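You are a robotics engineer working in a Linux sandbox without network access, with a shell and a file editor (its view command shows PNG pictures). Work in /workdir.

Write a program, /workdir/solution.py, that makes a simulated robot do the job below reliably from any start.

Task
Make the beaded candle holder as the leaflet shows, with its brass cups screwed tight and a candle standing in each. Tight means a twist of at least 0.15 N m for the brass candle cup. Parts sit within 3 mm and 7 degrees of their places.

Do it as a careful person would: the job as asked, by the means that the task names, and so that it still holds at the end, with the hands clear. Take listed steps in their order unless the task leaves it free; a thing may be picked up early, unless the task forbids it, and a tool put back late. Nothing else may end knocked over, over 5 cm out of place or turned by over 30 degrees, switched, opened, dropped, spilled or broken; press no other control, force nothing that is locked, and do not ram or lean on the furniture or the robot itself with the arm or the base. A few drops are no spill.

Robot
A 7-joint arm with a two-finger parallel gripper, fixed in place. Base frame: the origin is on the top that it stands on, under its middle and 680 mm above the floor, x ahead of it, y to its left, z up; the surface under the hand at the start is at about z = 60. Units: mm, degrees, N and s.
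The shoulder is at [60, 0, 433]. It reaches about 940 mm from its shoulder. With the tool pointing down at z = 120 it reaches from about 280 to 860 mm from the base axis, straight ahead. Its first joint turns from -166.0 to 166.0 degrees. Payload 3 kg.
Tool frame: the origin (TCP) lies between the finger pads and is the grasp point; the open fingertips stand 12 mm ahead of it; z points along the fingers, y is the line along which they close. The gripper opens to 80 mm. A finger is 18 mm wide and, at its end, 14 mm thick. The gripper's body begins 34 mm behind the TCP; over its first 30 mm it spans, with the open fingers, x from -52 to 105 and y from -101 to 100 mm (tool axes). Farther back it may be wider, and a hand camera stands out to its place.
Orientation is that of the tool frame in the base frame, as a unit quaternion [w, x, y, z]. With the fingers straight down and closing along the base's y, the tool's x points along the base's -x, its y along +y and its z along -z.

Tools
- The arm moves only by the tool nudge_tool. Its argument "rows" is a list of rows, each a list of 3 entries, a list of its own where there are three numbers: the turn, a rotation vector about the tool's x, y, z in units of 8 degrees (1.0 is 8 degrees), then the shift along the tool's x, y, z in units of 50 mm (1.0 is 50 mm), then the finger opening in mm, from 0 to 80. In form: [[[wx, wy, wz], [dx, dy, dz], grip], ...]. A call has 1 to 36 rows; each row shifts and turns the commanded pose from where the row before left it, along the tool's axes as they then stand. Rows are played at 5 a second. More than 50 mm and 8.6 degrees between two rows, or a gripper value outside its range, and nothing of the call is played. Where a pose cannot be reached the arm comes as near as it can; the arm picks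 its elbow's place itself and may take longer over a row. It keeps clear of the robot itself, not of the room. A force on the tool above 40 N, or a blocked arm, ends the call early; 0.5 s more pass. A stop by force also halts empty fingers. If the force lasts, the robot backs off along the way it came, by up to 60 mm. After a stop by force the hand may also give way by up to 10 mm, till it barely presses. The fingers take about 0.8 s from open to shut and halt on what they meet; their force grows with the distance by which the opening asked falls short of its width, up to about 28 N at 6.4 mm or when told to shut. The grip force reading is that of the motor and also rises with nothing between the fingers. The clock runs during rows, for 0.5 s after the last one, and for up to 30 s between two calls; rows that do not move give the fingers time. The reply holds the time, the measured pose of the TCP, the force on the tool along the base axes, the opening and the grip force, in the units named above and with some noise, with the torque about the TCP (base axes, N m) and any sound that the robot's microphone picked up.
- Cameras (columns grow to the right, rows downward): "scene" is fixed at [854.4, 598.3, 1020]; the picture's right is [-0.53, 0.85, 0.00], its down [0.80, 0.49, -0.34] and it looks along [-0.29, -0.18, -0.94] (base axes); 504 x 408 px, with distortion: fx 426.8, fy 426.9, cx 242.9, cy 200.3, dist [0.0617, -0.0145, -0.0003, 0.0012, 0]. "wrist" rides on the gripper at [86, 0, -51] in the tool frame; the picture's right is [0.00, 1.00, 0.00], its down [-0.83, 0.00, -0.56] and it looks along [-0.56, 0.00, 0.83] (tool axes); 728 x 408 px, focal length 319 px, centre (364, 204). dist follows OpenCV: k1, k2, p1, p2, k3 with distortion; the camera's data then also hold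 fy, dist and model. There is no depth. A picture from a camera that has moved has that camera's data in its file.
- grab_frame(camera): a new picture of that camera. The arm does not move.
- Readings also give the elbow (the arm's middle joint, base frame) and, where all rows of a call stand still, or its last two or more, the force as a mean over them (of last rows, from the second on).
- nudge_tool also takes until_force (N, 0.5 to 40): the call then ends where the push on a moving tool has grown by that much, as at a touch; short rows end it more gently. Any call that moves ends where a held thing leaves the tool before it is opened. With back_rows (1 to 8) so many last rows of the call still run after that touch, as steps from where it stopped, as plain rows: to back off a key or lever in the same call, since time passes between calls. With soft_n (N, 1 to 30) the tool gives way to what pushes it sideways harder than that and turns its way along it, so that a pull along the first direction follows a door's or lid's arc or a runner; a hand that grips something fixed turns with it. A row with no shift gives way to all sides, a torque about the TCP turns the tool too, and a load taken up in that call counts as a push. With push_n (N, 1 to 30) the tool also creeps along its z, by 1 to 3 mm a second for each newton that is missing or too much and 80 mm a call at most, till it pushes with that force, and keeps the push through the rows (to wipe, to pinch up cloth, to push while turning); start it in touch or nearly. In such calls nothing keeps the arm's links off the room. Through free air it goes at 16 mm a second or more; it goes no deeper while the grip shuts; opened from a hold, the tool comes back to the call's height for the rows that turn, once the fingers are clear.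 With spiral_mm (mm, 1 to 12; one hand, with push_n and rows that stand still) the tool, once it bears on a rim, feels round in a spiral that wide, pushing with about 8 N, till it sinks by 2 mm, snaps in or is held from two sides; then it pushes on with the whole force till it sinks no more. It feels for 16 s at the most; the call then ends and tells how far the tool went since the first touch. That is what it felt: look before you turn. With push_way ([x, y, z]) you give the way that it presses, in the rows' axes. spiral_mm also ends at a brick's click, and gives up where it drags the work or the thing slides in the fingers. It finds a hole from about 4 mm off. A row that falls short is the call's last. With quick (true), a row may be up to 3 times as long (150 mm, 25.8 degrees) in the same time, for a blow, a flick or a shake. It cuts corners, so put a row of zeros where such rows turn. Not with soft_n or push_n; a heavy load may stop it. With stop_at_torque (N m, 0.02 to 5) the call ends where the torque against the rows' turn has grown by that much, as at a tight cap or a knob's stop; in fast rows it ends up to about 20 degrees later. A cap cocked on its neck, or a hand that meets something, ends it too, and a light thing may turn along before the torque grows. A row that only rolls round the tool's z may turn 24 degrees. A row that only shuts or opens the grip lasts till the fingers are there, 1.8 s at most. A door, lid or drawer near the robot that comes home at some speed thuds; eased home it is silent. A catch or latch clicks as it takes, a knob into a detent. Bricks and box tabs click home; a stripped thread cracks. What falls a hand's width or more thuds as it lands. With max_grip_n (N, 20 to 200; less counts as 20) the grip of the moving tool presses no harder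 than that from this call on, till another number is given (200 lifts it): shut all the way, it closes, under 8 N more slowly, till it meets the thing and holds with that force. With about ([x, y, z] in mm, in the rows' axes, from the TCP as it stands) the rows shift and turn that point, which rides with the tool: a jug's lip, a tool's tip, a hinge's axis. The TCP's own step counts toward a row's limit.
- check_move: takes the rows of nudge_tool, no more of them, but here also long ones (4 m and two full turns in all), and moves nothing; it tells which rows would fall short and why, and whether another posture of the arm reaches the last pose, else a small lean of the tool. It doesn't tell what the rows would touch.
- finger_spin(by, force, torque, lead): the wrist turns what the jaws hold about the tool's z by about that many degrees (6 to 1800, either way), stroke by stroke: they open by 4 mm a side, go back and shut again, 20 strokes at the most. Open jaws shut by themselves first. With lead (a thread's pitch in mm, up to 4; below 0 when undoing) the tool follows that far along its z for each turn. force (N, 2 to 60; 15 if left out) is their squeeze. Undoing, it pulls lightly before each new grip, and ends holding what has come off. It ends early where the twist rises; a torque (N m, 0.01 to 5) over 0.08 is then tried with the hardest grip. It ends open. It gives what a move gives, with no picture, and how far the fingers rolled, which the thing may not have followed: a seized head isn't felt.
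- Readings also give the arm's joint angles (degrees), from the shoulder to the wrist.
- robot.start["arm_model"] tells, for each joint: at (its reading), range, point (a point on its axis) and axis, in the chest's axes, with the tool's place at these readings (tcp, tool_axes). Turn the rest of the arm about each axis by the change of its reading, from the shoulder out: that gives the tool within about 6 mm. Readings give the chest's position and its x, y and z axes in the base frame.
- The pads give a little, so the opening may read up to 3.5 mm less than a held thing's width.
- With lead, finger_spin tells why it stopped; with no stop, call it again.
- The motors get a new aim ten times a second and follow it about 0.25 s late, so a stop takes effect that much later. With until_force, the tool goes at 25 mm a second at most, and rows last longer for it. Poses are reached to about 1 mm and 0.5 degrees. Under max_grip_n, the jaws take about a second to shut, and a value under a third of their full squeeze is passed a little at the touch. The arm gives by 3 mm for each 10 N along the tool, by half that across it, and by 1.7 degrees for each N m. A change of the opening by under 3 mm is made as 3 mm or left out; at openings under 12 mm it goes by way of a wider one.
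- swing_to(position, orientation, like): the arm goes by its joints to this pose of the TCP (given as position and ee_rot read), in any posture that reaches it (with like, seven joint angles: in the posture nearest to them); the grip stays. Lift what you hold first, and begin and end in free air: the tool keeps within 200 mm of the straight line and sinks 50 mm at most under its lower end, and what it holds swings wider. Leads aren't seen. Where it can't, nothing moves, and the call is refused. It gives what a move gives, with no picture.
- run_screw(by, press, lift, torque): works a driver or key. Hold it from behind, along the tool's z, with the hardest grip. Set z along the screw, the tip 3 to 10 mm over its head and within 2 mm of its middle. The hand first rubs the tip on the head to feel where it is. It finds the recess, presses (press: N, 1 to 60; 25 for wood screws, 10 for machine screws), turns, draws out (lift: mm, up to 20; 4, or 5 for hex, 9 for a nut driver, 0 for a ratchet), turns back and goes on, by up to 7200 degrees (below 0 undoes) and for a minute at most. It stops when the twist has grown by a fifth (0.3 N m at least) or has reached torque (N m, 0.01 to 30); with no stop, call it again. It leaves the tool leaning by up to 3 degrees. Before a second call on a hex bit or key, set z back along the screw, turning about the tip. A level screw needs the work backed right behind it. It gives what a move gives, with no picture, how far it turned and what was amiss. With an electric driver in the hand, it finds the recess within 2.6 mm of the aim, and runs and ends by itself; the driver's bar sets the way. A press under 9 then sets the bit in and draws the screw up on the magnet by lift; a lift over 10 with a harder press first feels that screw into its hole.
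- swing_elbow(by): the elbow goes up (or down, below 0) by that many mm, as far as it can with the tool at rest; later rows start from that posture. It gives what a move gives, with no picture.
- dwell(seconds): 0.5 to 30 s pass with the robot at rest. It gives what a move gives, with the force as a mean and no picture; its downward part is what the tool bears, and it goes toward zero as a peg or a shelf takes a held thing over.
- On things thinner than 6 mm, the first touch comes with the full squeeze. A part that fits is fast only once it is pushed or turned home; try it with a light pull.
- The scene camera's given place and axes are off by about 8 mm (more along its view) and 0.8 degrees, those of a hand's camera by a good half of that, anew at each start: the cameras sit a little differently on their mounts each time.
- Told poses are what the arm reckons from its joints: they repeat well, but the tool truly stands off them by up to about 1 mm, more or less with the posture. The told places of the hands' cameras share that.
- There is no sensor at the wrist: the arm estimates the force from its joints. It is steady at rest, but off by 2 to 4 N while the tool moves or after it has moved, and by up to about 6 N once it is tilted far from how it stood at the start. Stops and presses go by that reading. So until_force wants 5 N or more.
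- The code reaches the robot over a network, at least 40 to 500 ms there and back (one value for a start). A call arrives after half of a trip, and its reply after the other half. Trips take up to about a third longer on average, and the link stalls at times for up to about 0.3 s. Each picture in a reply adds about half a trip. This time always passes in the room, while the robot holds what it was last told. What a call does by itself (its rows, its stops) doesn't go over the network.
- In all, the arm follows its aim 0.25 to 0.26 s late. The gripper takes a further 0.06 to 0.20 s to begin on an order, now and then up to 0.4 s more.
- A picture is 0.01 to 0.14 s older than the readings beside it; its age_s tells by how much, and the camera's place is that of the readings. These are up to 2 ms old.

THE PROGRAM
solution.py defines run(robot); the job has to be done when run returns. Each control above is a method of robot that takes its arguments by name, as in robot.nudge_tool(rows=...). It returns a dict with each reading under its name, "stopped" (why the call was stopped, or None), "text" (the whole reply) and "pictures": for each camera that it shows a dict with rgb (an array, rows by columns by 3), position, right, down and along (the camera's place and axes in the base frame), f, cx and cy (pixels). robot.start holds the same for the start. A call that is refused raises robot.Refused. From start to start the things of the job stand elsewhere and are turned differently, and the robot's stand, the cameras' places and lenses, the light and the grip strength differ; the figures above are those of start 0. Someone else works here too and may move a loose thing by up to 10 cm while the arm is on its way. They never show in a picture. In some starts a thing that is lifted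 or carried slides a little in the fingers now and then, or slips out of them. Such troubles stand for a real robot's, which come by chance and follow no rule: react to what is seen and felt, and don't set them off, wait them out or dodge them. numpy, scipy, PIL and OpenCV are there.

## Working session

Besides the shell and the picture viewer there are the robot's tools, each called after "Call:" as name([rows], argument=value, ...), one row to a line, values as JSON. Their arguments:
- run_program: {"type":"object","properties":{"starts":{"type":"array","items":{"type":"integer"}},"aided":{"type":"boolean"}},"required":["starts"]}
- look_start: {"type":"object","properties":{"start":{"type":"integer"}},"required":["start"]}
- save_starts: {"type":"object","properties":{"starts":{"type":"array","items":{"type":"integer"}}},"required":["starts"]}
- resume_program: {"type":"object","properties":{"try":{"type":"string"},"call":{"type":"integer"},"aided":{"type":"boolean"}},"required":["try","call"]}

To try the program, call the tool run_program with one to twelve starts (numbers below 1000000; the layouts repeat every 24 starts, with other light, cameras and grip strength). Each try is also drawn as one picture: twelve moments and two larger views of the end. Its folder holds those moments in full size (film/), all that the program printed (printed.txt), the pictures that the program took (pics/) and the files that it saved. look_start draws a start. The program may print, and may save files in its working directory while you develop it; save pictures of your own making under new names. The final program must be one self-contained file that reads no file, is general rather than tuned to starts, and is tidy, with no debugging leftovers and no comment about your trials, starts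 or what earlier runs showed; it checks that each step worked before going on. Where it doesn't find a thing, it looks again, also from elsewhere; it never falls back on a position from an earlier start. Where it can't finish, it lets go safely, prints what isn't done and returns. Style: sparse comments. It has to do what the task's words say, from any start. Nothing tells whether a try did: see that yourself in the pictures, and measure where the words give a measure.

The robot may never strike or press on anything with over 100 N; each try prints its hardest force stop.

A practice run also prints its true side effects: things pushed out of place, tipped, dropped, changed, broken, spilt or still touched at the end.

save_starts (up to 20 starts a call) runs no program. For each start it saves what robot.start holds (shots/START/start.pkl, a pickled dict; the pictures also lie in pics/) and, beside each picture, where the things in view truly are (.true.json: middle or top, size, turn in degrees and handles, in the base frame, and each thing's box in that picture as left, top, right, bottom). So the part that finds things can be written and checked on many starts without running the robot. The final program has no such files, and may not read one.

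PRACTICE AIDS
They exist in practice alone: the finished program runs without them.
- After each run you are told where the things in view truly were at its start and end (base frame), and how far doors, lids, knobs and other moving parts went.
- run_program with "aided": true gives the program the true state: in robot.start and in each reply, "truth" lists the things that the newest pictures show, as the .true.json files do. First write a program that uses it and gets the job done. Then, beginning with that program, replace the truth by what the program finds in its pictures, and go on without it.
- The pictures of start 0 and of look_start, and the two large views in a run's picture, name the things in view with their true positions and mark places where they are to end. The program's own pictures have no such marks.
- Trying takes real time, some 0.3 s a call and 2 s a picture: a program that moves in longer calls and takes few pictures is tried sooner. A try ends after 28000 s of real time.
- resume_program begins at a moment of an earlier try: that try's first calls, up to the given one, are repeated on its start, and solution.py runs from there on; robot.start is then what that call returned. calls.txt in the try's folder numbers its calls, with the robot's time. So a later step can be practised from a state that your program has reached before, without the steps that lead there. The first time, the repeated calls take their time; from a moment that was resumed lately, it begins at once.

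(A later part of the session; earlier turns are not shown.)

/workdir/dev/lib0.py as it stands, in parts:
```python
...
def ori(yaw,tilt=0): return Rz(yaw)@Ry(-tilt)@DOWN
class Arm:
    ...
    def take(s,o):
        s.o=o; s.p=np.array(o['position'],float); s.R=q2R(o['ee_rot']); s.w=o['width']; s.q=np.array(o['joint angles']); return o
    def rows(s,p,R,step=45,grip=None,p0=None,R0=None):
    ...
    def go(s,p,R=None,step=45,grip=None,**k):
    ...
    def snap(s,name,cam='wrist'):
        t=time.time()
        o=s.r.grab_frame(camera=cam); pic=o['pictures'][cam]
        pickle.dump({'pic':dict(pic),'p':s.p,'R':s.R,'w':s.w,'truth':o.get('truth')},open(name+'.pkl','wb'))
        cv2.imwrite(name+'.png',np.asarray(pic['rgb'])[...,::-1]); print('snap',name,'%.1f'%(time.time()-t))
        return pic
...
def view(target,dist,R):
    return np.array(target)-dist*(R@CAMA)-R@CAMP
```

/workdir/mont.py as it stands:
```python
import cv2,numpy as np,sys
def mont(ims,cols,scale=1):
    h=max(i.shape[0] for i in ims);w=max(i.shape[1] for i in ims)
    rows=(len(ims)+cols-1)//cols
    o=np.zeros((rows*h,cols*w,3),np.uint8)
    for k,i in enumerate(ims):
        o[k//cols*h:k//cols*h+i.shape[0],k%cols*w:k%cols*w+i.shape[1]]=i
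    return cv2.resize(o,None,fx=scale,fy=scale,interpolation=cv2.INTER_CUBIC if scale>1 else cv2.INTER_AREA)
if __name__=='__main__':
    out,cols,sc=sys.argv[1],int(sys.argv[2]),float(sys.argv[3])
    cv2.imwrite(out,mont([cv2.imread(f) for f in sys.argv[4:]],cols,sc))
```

View /workdir/v/a.png

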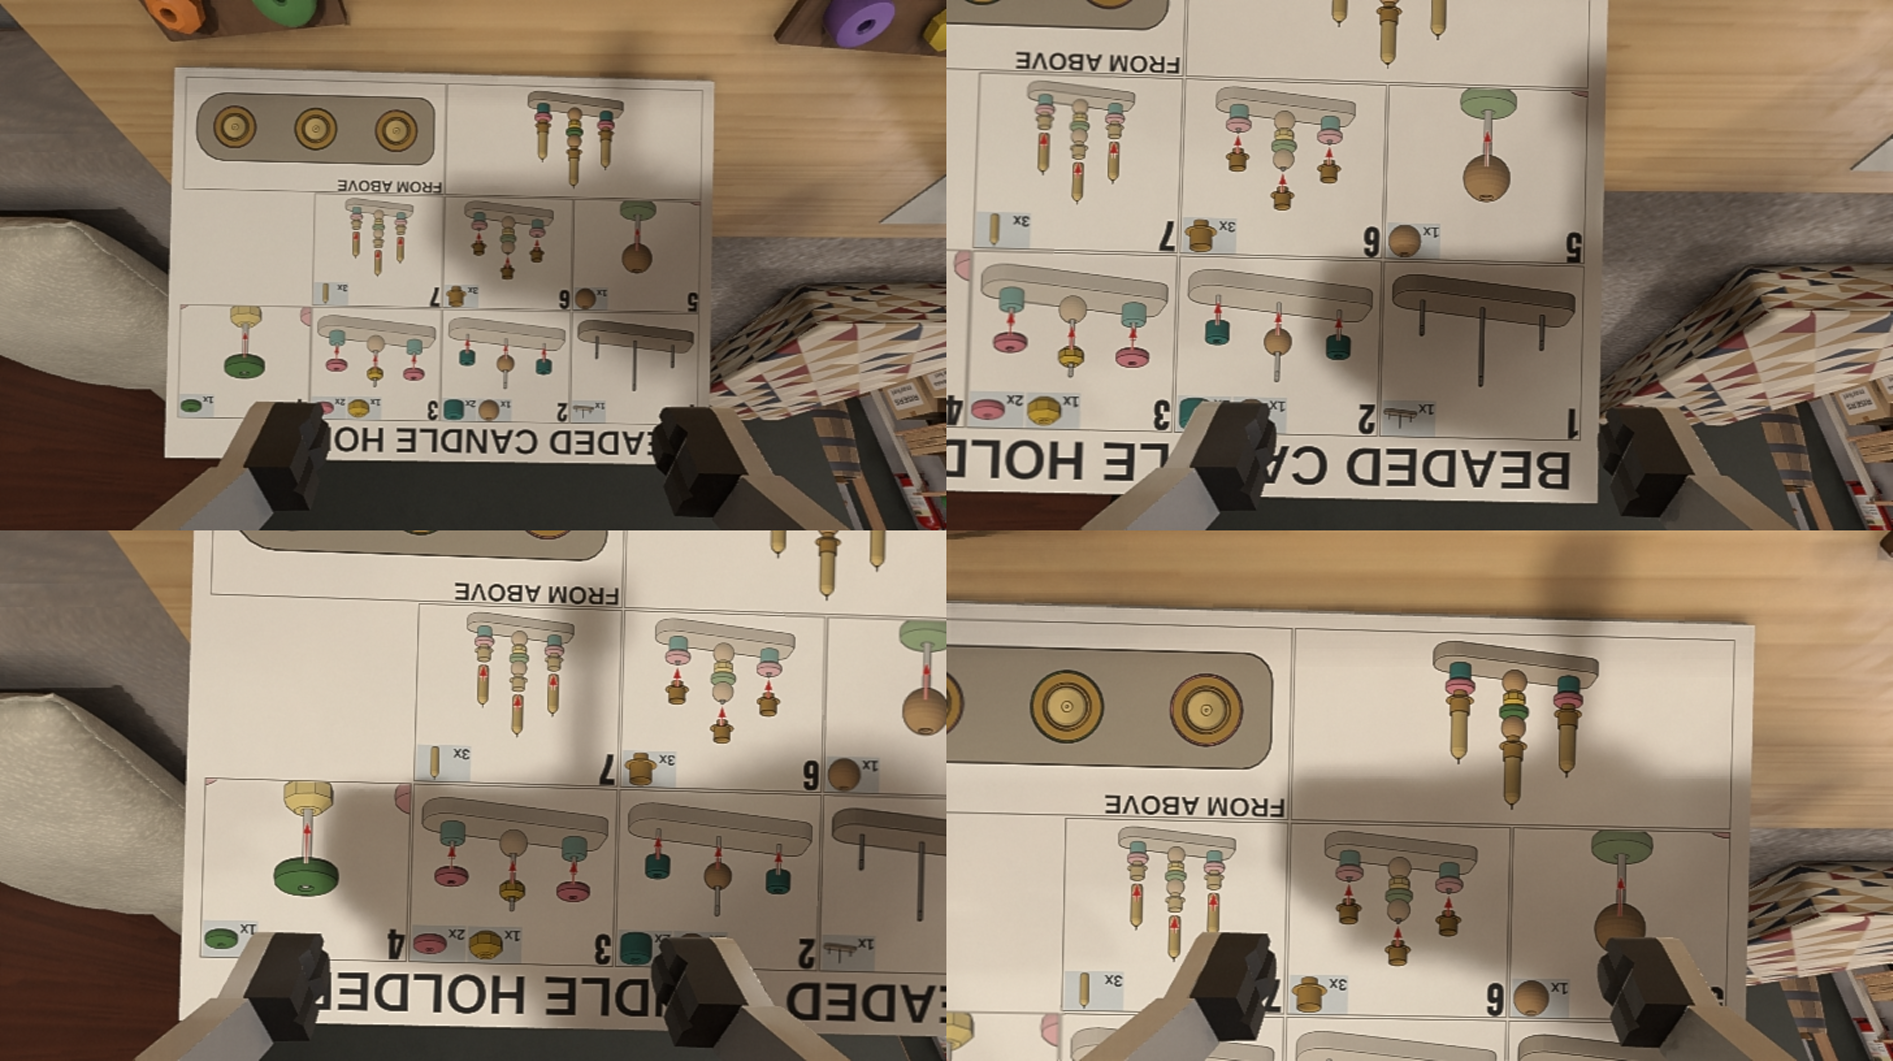

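View /workdir/v/b.png

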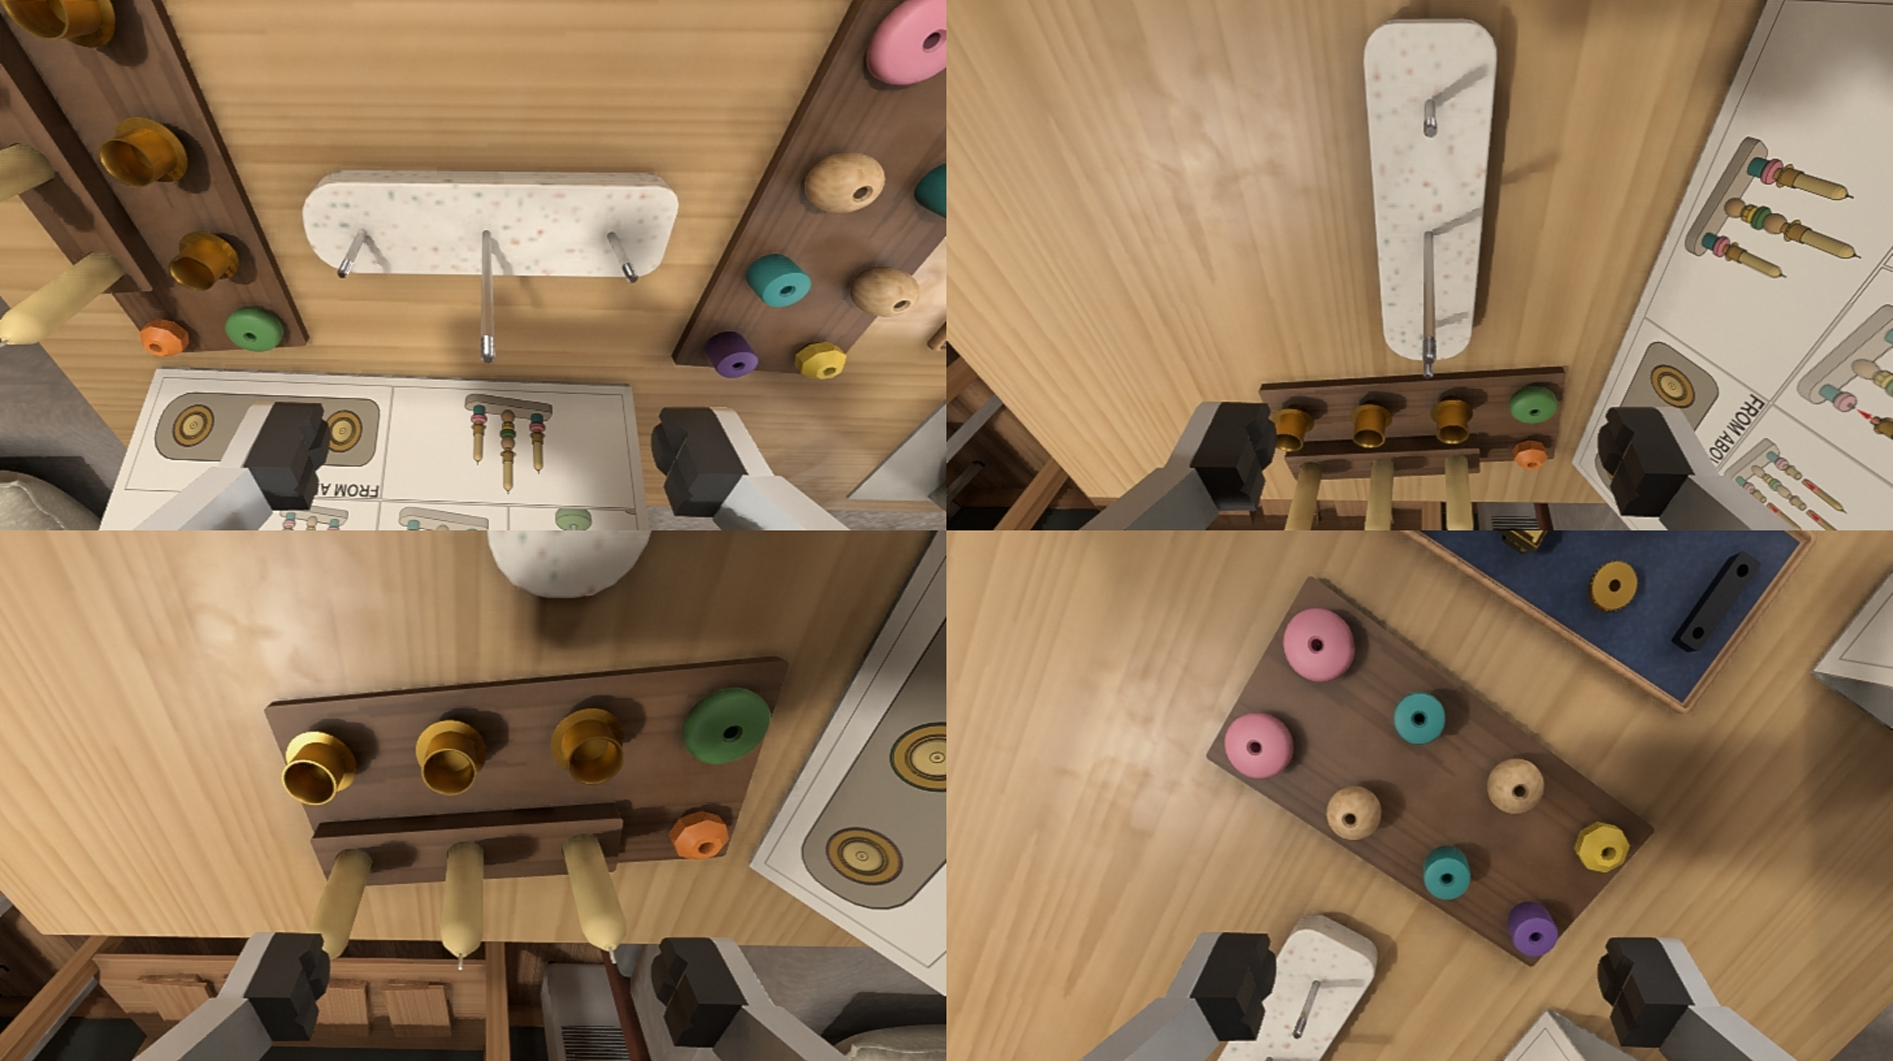

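```bash
cd /workdir; cat dev/lib0.py > solution.py; cat >> solution.py <<'E'
def run(robot):
    a=Arm(robot)
    P=np.array([545,130,220.])
    a.go(P,ori(0))
    for i in range(2):
        o=a.take(robot.nudge_tool(rows=[[[0,0,0],[0,0,0],80]])); print('zero',a.p-P,o['clock'])
    o=a.take(robot.dwell(seconds=1)); print('dwell',a.p-P)
    for i in range(3): a.go(P,ori(0))
    for i in range(4):
        o=a.take(robot.nudge_tool(rows=[[[0,0,0],[0.01,0,0],80]])); print('step -.5x',a.p-P)
    for i in range(4):
        o=a.take(robot.nudge_tool(rows=[[[0,0,0],[-0.01,0,0],80]])); print('step +.5x',a.p-P)
    print(robot.check_move(rows=a.rows(np.array([900,100,50.]),ori(0),step=400))['text'])
    print(robot.check_move(rows=a.rows(np.array([200,63,20.]),ori(0),step=400)))
    for w in (80,60,40,25,12,0):
        a.go(P,ori(0),grip=w); a.take(robot.dwell(seconds=1)); a.snap(f'fing{w}')
    a.go(P,grip=80)
    k=0
    for yaw,tilt in [(0,0),(45,0),(90,0),(90,25),(135,0),(180,0),(180,-20),(90,-25),(-60,0),(-60,-25)]:
        R=ori(yaw,tilt); p=view([545,230,70],190,R); p[2]=max(p[2],175)
        if yaw==-60 and tilt==0: a.go([545,200,250],ori(0))
        a.go(p,R); a.snap(f'base{k}'); k+=1
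    a.go([545,200,250],ori(0))
    k=0
    for t,yaw,tilt,d in [([737,180,25],0,0,150),([737,180,25],0,25,150),([730,280,25],30,10,160),([808,187,60],0,20,170),([737,180,25],90,0,170)]:
        R=ori(yaw,tilt); p=view(t,d,R); p[2]=max(p[2],120)
        a.go(a.p*[1,1,0]+[0,0,200]); a.go([p[0],p[1],200],R); a.go(p,R); a.snap(f'cup{k}'); k+=1
    a.go([600,150,250],ori(90))
    k=0
    for t,yaw,tilt,d in [([340,160,20],90,0,130),([340,160,20],90,-30,150),([315,300,20],90,0,130),([315,300,20],90,-30,150),([340,160,20],180,0,130),([340,160,20],90,30,150)]:
        R=ori(yaw,tilt); p=view(t,d,R); p[2]=max(p[2],80)
        a.go(a.p*[1,1,0]+[0,0,200]); a.go([p[0],p[1],200],R); a.go(p,R); a.snap(f'bead{k}'); k+=1
E
```

```text
(no output)
```

Call:
run_program(starts=[15], aided=true)

```text
start 15: the program ran to its end; ended at 118 s after 103 calls; force stops 0; side effects: none; picture: runs/005_start15/film.png
truly, at the start (base frame, mm): teal drum bead middle [348.0, 265.0, 20.0], turned -5.0 degrees; pink saucer bead middle [265.0, 127.0, 16.0], turned -5.0 degrees; wooden ball bead middle [342.0, 193.0, 23.0], turned -5.0 degrees; yellow faceted bead middle [282.0, 343.0, 19.0], turned -5.0 degrees; green saucer bead middle [723.0, 323.0, 16.0], turned 6.0 degrees; wooden ball bead middle [276.0, 271.0, 23.0], turned -5.0 degrees; teal drum bead middle [271.0, 199.0, 20.0], turned -5.0 degrees; pink saucer bead middle [337.0, 122.0, 16.0], turned -5.0 degrees; beeswax candle middle [815.0, 115.0, 51.0], turned 6.0 degrees; beeswax candle middle [808.0, 187.0, 51.0], turned 6.0 degrees; beeswax candle middle [801.0, 259.0, 51.0], turned 6.0 degrees; brass candle cup middle [744.0, 108.0, 25.0], turned -84.0 degrees; brass candle cup middle [737.0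, 180.0, 25.0], turned -84.0 degrees; brass candle cup middle [730.0, 252.0, 25.0], turned -84.0 degrees; terrazzo candle base middle [545.0, 230.0, 64.0], turned 0.0 degrees; purple drum bead middle [354.0, 337.0, 20.0], turned -5.0 degrees
truly, at the end (base frame, mm): teal drum bead middle [348.0, 265.0, 20.0], turned -5.0 degrees; pink saucer bead middle [265.0, 127.0, 16.0], turned -5.0 degrees; wooden ball bead middle [342.0, 193.0, 23.0], turned -5.0 degrees; yellow faceted bead middle [282.0, 343.0, 19.0], turned -5.0 degrees; green saucer bead middle [723.0, 323.0, 16.0], turned 6.0 degrees; wooden ball bead middle [276.0, 271.0, 23.0], turned -5.0 degrees; teal drum bead middle [271.0, 199.0, 20.0], turned -5.0 degrees; pink saucer bead middle [337.0, 122.0, 16.0], turned -5.0 degrees; beeswax candle middle [815.0, 115.0, 51.0], turned 6.0 degrees; beeswax candle middle [808.0, 187.0, 51.0], turned 6.0 degrees; beeswax candle middle [801.0, 259.0, 51.0], turned 6.0 degrees; brass candle cup middle [744.0, 108.0, 25.0], turned -84.0 degrees; brass candle cup middle [737.0, 180.0, 25.0], turned -84.0 degrees; brass candle cup middle [730.0, 252.0, 25.0], turned -84.0 degrees; bead board middle [309.0, 232.0, 7.0], turned -5.0 degrees; brass p letter middle [153.0, 196.0, 14.0], turned 0.0 degrees
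51.6 168.2  18.2  16.7 -71.1] F [-0.6, 0.4, -1.3] w 79.8 None [] t 0.8 clk 93.1
go [340. 198. 200.] n 4 err [0.5 0.  0.7] [0.15 0.08 0.38] q [-21.7  12.4  63.2 150.3 -41.2  54.9 -13.2] F [0.2, 0.1, -1.1] w 79.8 None [] t 0.9 clk 94.6
go [340.   198.    82.41] n 3 err [-0.7   0.   -0.11] [-0.17  0.25 -0.3 ] q [ -4.6  37.7  40.6 142.1 -66.2  54.5   5.3] F [0.7, 1.3, -0.4] w 79.8 None [] t 0.6 clk 95.9
snap bead1 0.6
go [339.3 198.  200. ] n 3 err [0.5 0.1 0.1] [ 0.1  -0.26 -0.06] q [-21.   12.2  62.5 150.3 -40.8  54.7 -14.2] F [-0.5, 1.5, -1.0] w 79.8 None [] t 0.6 clk 97.4
go [315.   312.94 200.  ] n 4 err [-0.8   0.76  0.4 ] [0.   0.32 0.16] q [-23.5  15.9  67.4 153.3 -36.9  25.3 -12.5] F [0.1, 0.4, -0.5] w 79.8 None [] t 0.7 clk 98.9
go [315.   312.94  80.  ] n 3 err [-0.3  -0.54 -0.3 ] [ 0.08 -0.24  0.16] q [  6.7  36.6  30.2 142.3 -75.   17.9  16.1] F [-0.2, 0.0, -0.5] w 79.8 None [] t 0.9 clk 100.2
snap bead2 0.7
go [314.7 312.4 200. ] n 3 err [ 1.1  0.3 -0.5] [0. 0. 0.] q [-22.8  15.6  66.3 153.6 -36.6  24.1 -13.1] F [-0.3, -0.7, -0.4] w 79.8 None [] t 0.7 clk 101.9
go [315. 338. 200.] n 4 err [-0.6 -0.4  0. ] [ 0.01  0.08 -0.33] q [  5.4  28.   53.  131.3 -39.8  67.4  -2.4] F [-0.1, 1.5, -1.5] w 79.8 None [] t 0.7 clk 103.4
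go [315.   338.    82.41] n 3 err [0.4  0.7  0.39] [-0.04 -0.24 -0.18] q [ 14.9  45.1  40.1 125.7 -53.7  61.    7. ] F [-1.0, -0.1, -1.8] w 79.8 None [] t 0.6 clk 104.7
snap bead3 0.7
go [315.4 338.7 200. ] n 3 err [-0.6  0.   0.3] [ 0.08 -0.28  0.02] q [  4.9  28.   53.5 131.4 -40.   67.   -2.2] F [-0.4, 2.4, -0.6] w 79.8 None [] t 0.6 clk 106.2
go [327.06 160.   200.  ] n 12 err [0.44 0.3  1.  ] [ 0.11  0.11 -0.  ] q [   1.3   -8.1   34.9  171.4   17.3   15.9 -160.7] F [-0.9, 0.0, -1.1] w 79.8 None [] t 1.3 clk 109.3
go [327.06 160.    80.  ] n 3 err [-1.06 -1.5  -0.5 ] [-0.34 -0.34  0.34] q [ 39.2  29.5 -21.  156.7 -67.9 -10.6 -91.4] F [-1.9, -0.5, -0.6] w 79.8 None [] t 0.8 clk 111.2
snap bead4 0.6
go [326.  158.5 200. ] n 3 err [-0.2 -0.2  0.1] [0.   0.11 0.  ] q [  -0.4   -8.3   36.6  171.5   17.    16.3 -160.2] F [-0.2, 1.2, -1.2] w 79.8 None [] t 0.8 clk 113.1
go [340.   124.95 200.  ] n 12 err [0.   0.85 0.4 ] [-0.06  0.1   0.1 ] q [   1.7   -6.5   18.8  168.4   79.3   30.5 -144. ] F [1.1, -0.3, -0.2] w 79.8 None [] t 1.3 clk 116.2
go [340.   124.95  84.11] n 3 err [ 0.4  -0.05 -0.31] [-0.16  0.08 -0.29] q [   3.8   24.6   14.1  154.4  106.6   23.9 -180.3] F [1.5, -0.1, -0.1] w 79.8 None [] t 0.6 clk 117.5
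snap bead5 0.7
```

```bash
cd /workdir/runs/005_start15; head -24 printed.txt | cut -c1-700; python3 ../../mont.py ../../v/a.png 3 0.9 fing80.png fing40.png fing12.png fing0.png base0.png base3.png cup?.png bead0.png bead1.png bead2.png bead5.png
```

```text
go [545. 130. 220.] n 3 err [-0.4  0.3 -0.3] [0.   0.11 0.  ] q [ 19.8  13.5  -4.5 137.2   2.3  29.4  13.4] F [0.0, 0.2, -1.1] w 80.1 None [] t 0.6 clk 1.4
zero [-0.4  0.3 -0.4] 2.3
zero [-0.3  0.3 -0.4] 3.2
dwell [-0.3  0.3 -0.4]
go [545. 130. 220.] n 1 err [ 0.5 -0.3  0.8] [0. 0. 0.] q [ 19.8  13.5  -4.6 137.1   2.2  29.6  13.4] F [-0.4, 1.2, -1.1] w 80.1 None [] t 0.4 clk 5.7
go [545. 130. 220.] n 1 err [-0.3  0.3 -0.3] [0. 0. 0.] q [ 19.8  13.5  -4.6 137.2   2.2  29.4  13.5] F [-0.4, 0.5, -1.3] w 80.1 None [] t 0.6 clk 6.6
go [545. 130. 220.] n 1 err [-0.3  0.3 -0.3] [0. 0. 0.] q [ 19.8  13.5  -4.6 137.2   2.2  29.4  13.5] F [-0.5, 0.5, -1.4] w 80.1 None [] t 0.4 clk 7.5
step -.5x [-0.3  0.3 -0.3]
step -.5x [-0.3  0.3 -0.3]
step -.5x [-1.9 -0.6 -0.4]
step -.5x [-1.9 -0.6 -0.4]
step +.5x [-1.9 -0.6 -0.4]
step +.5x [-1.9 -0.6 -0.4]
step +.5x [-0.5  0.4 -0.3]
step +.5x [-0.6  0.4 -0.3]
would fall short: row 1 (row 1: the arm is stretched; short by 62.0 mm and 0.0 degrees; no clear posture reaches the last pose from here)
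{'stopped': None, 'text': 'would fall short: row 2 (row 2: joint 4, 6 at its end (1 is at the shoulder); short by 67.0 mm and 0.0 degrees; no clear posture reaches the last pose from here)', 'would fall short': 'row 2 (row 2: joint 4, 6 at its end (1 is at the shoulder); short by 67.0 mm and 0.0 degrees; no clear posture reaches the last pose from here)', 'truth': [{'name': 'teal drum bead', 'centre': [348.0, 265.0, 20.0], 'size': [30.0, 29.0, 24.0], 'yaw': -5.0, 'tilt': 0, 'foot_top_z': [8.0, 32.0]}, {'name': 'pink saucer bead', 'centre': [265.0, 127.0, 16.0], 'size': [41.0, 39.0, 16.0], 'yaw': -5.0, 'tilt': 0, 'foot_top_z': [8.0, 24.0]}, {'name': 'wooden ball bead', 'centre': [342.0, 193.0
go [545. 130. 220.] n 1 err [ 0.5 -0.3 -0.4] [0. 0. 0.] q [ 19.7  13.6  -4.6 137.    2.2  29.4  13.4] F [0.9, -1.1, -2.4] w 80.1 None [] t 0.4 clk 15.8
snap fing80 0.6
go [545. 130. 220.] n 1 err [ 0.5 -0.3  0.5] [0. 0. 0.] q [ 19.8  13.5  -4.6 137.    2.2  29.5  13.4] F [1.7, 0.1, -1.6] w 59.9 None [] t 0.5 clk 18.9
snap fing60 0.4
go [545. 130. 220.] n 1 err [-0.3  0.4  0.1] [0. 0. 0.] q [ 19.8  13.5  -4.5 137.2   2.2  29.4  13.5] F [0.8, -0.3, -1.2] w 40.0 None [] t 0.5 clk 22.1
snap fing40 0.6
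go [545. 130. 220.] n 1 err [-0.3  0.3  0. ] [0. 0. 0.] q [ 19.8  13.5  -4.5 137.2   2.2  29.4  13.5] F [0.8, -0.3, -1.1] w 24.9 None [] t 0.5 clk 25.2
```

View /workdir/v/a.png

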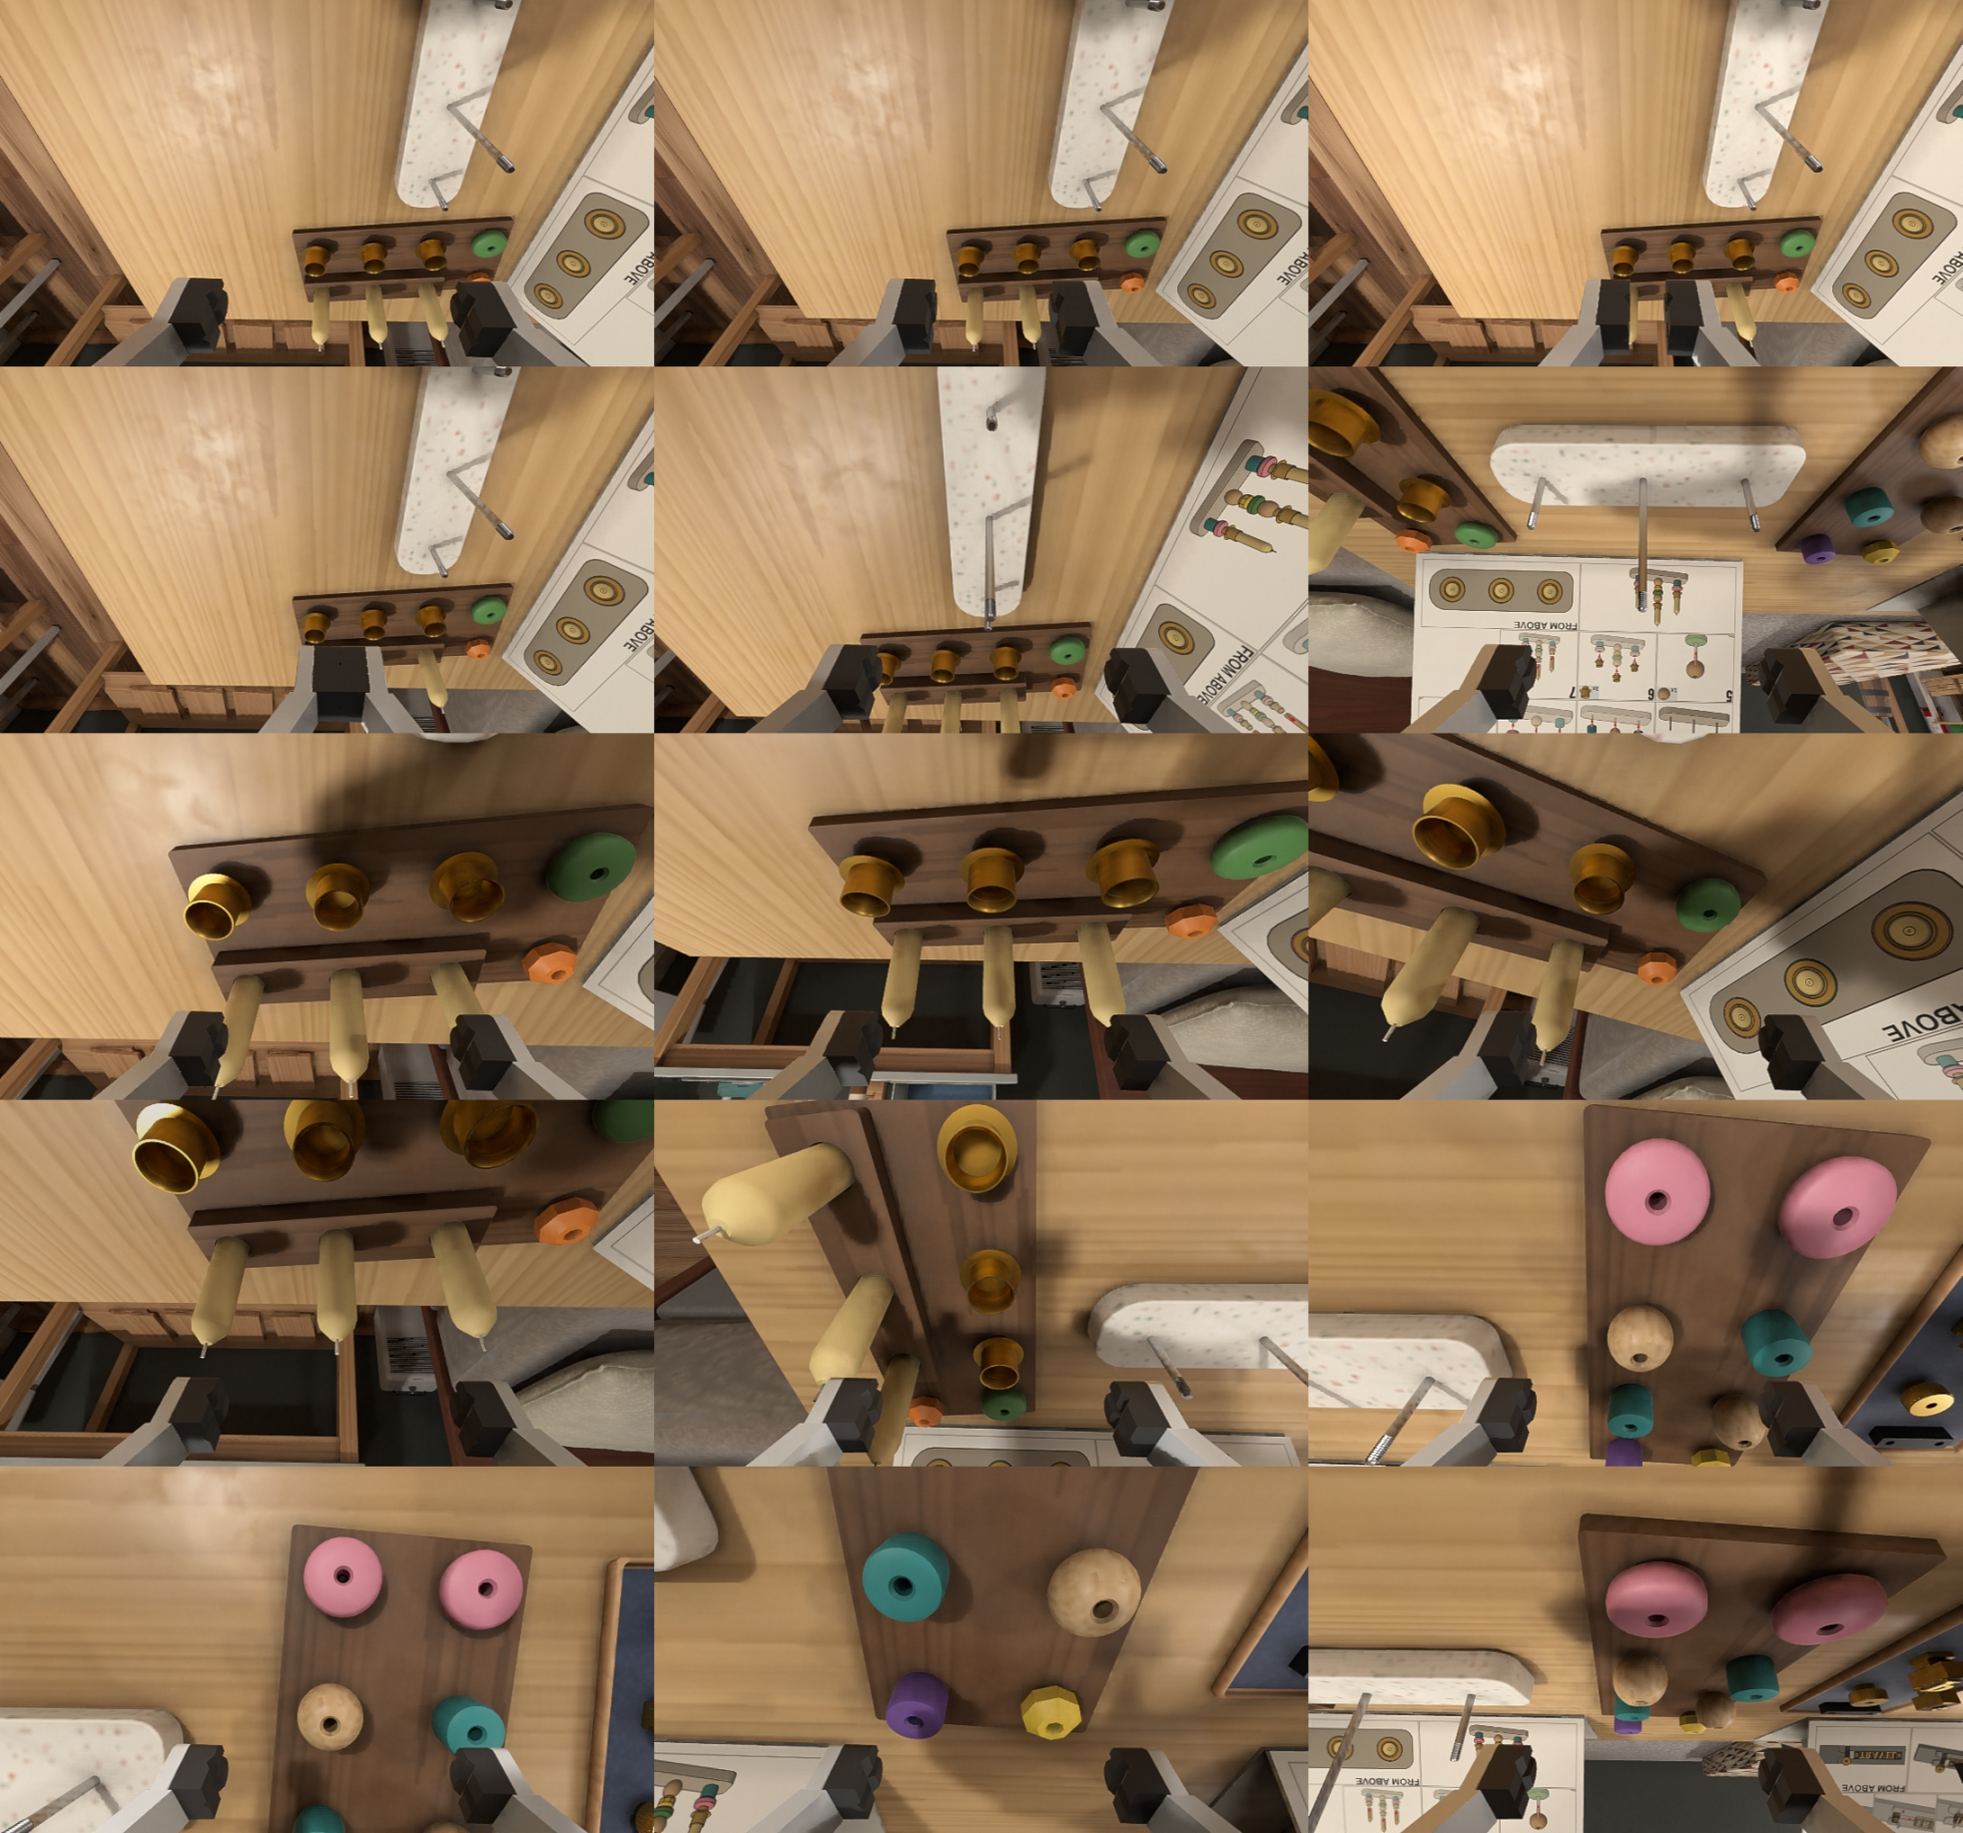

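```bash
cd /workdir; cat > crop.py <<'E'
import cv2,sys,numpy as np
from mont import mont
def crop(f,x0,y0,w,h,W=480):
    im=cv2.imread(f)[y0:y0+h,x0:x0+w]
    return cv2.resize(im,None,fx=W/w,fy=W/w,interpolation=cv2.INTER_CUBIC)
E
python3 -c "
from crop import *
d='runs/005_start15/'
c=[crop(d+'fing80.png',150,290,130,118),crop(d+'fing0.png',310,290,130,118),crop(d+'bead2.png',215,60,130,118),crop(d+'bead2.png',425,75,130,118),
crop(d+'bead0.png',320,35,140,130),crop(d+'bead5.png',320,85,140,130),crop(d+'bead2.png',385,225,100,90),crop(d+'cup1.png',315,105,120,110),
crop(d+'cup4.png',300,0,120,110),crop(d+'cup4.png',30,30,200,180),crop(d+'base3.png',310,170,130,118),crop(d+'bead0.png',40,290,130,118)]
cv2.imwrite('v/a.png',mont(c,4))
"
```

```text
(no output)
```

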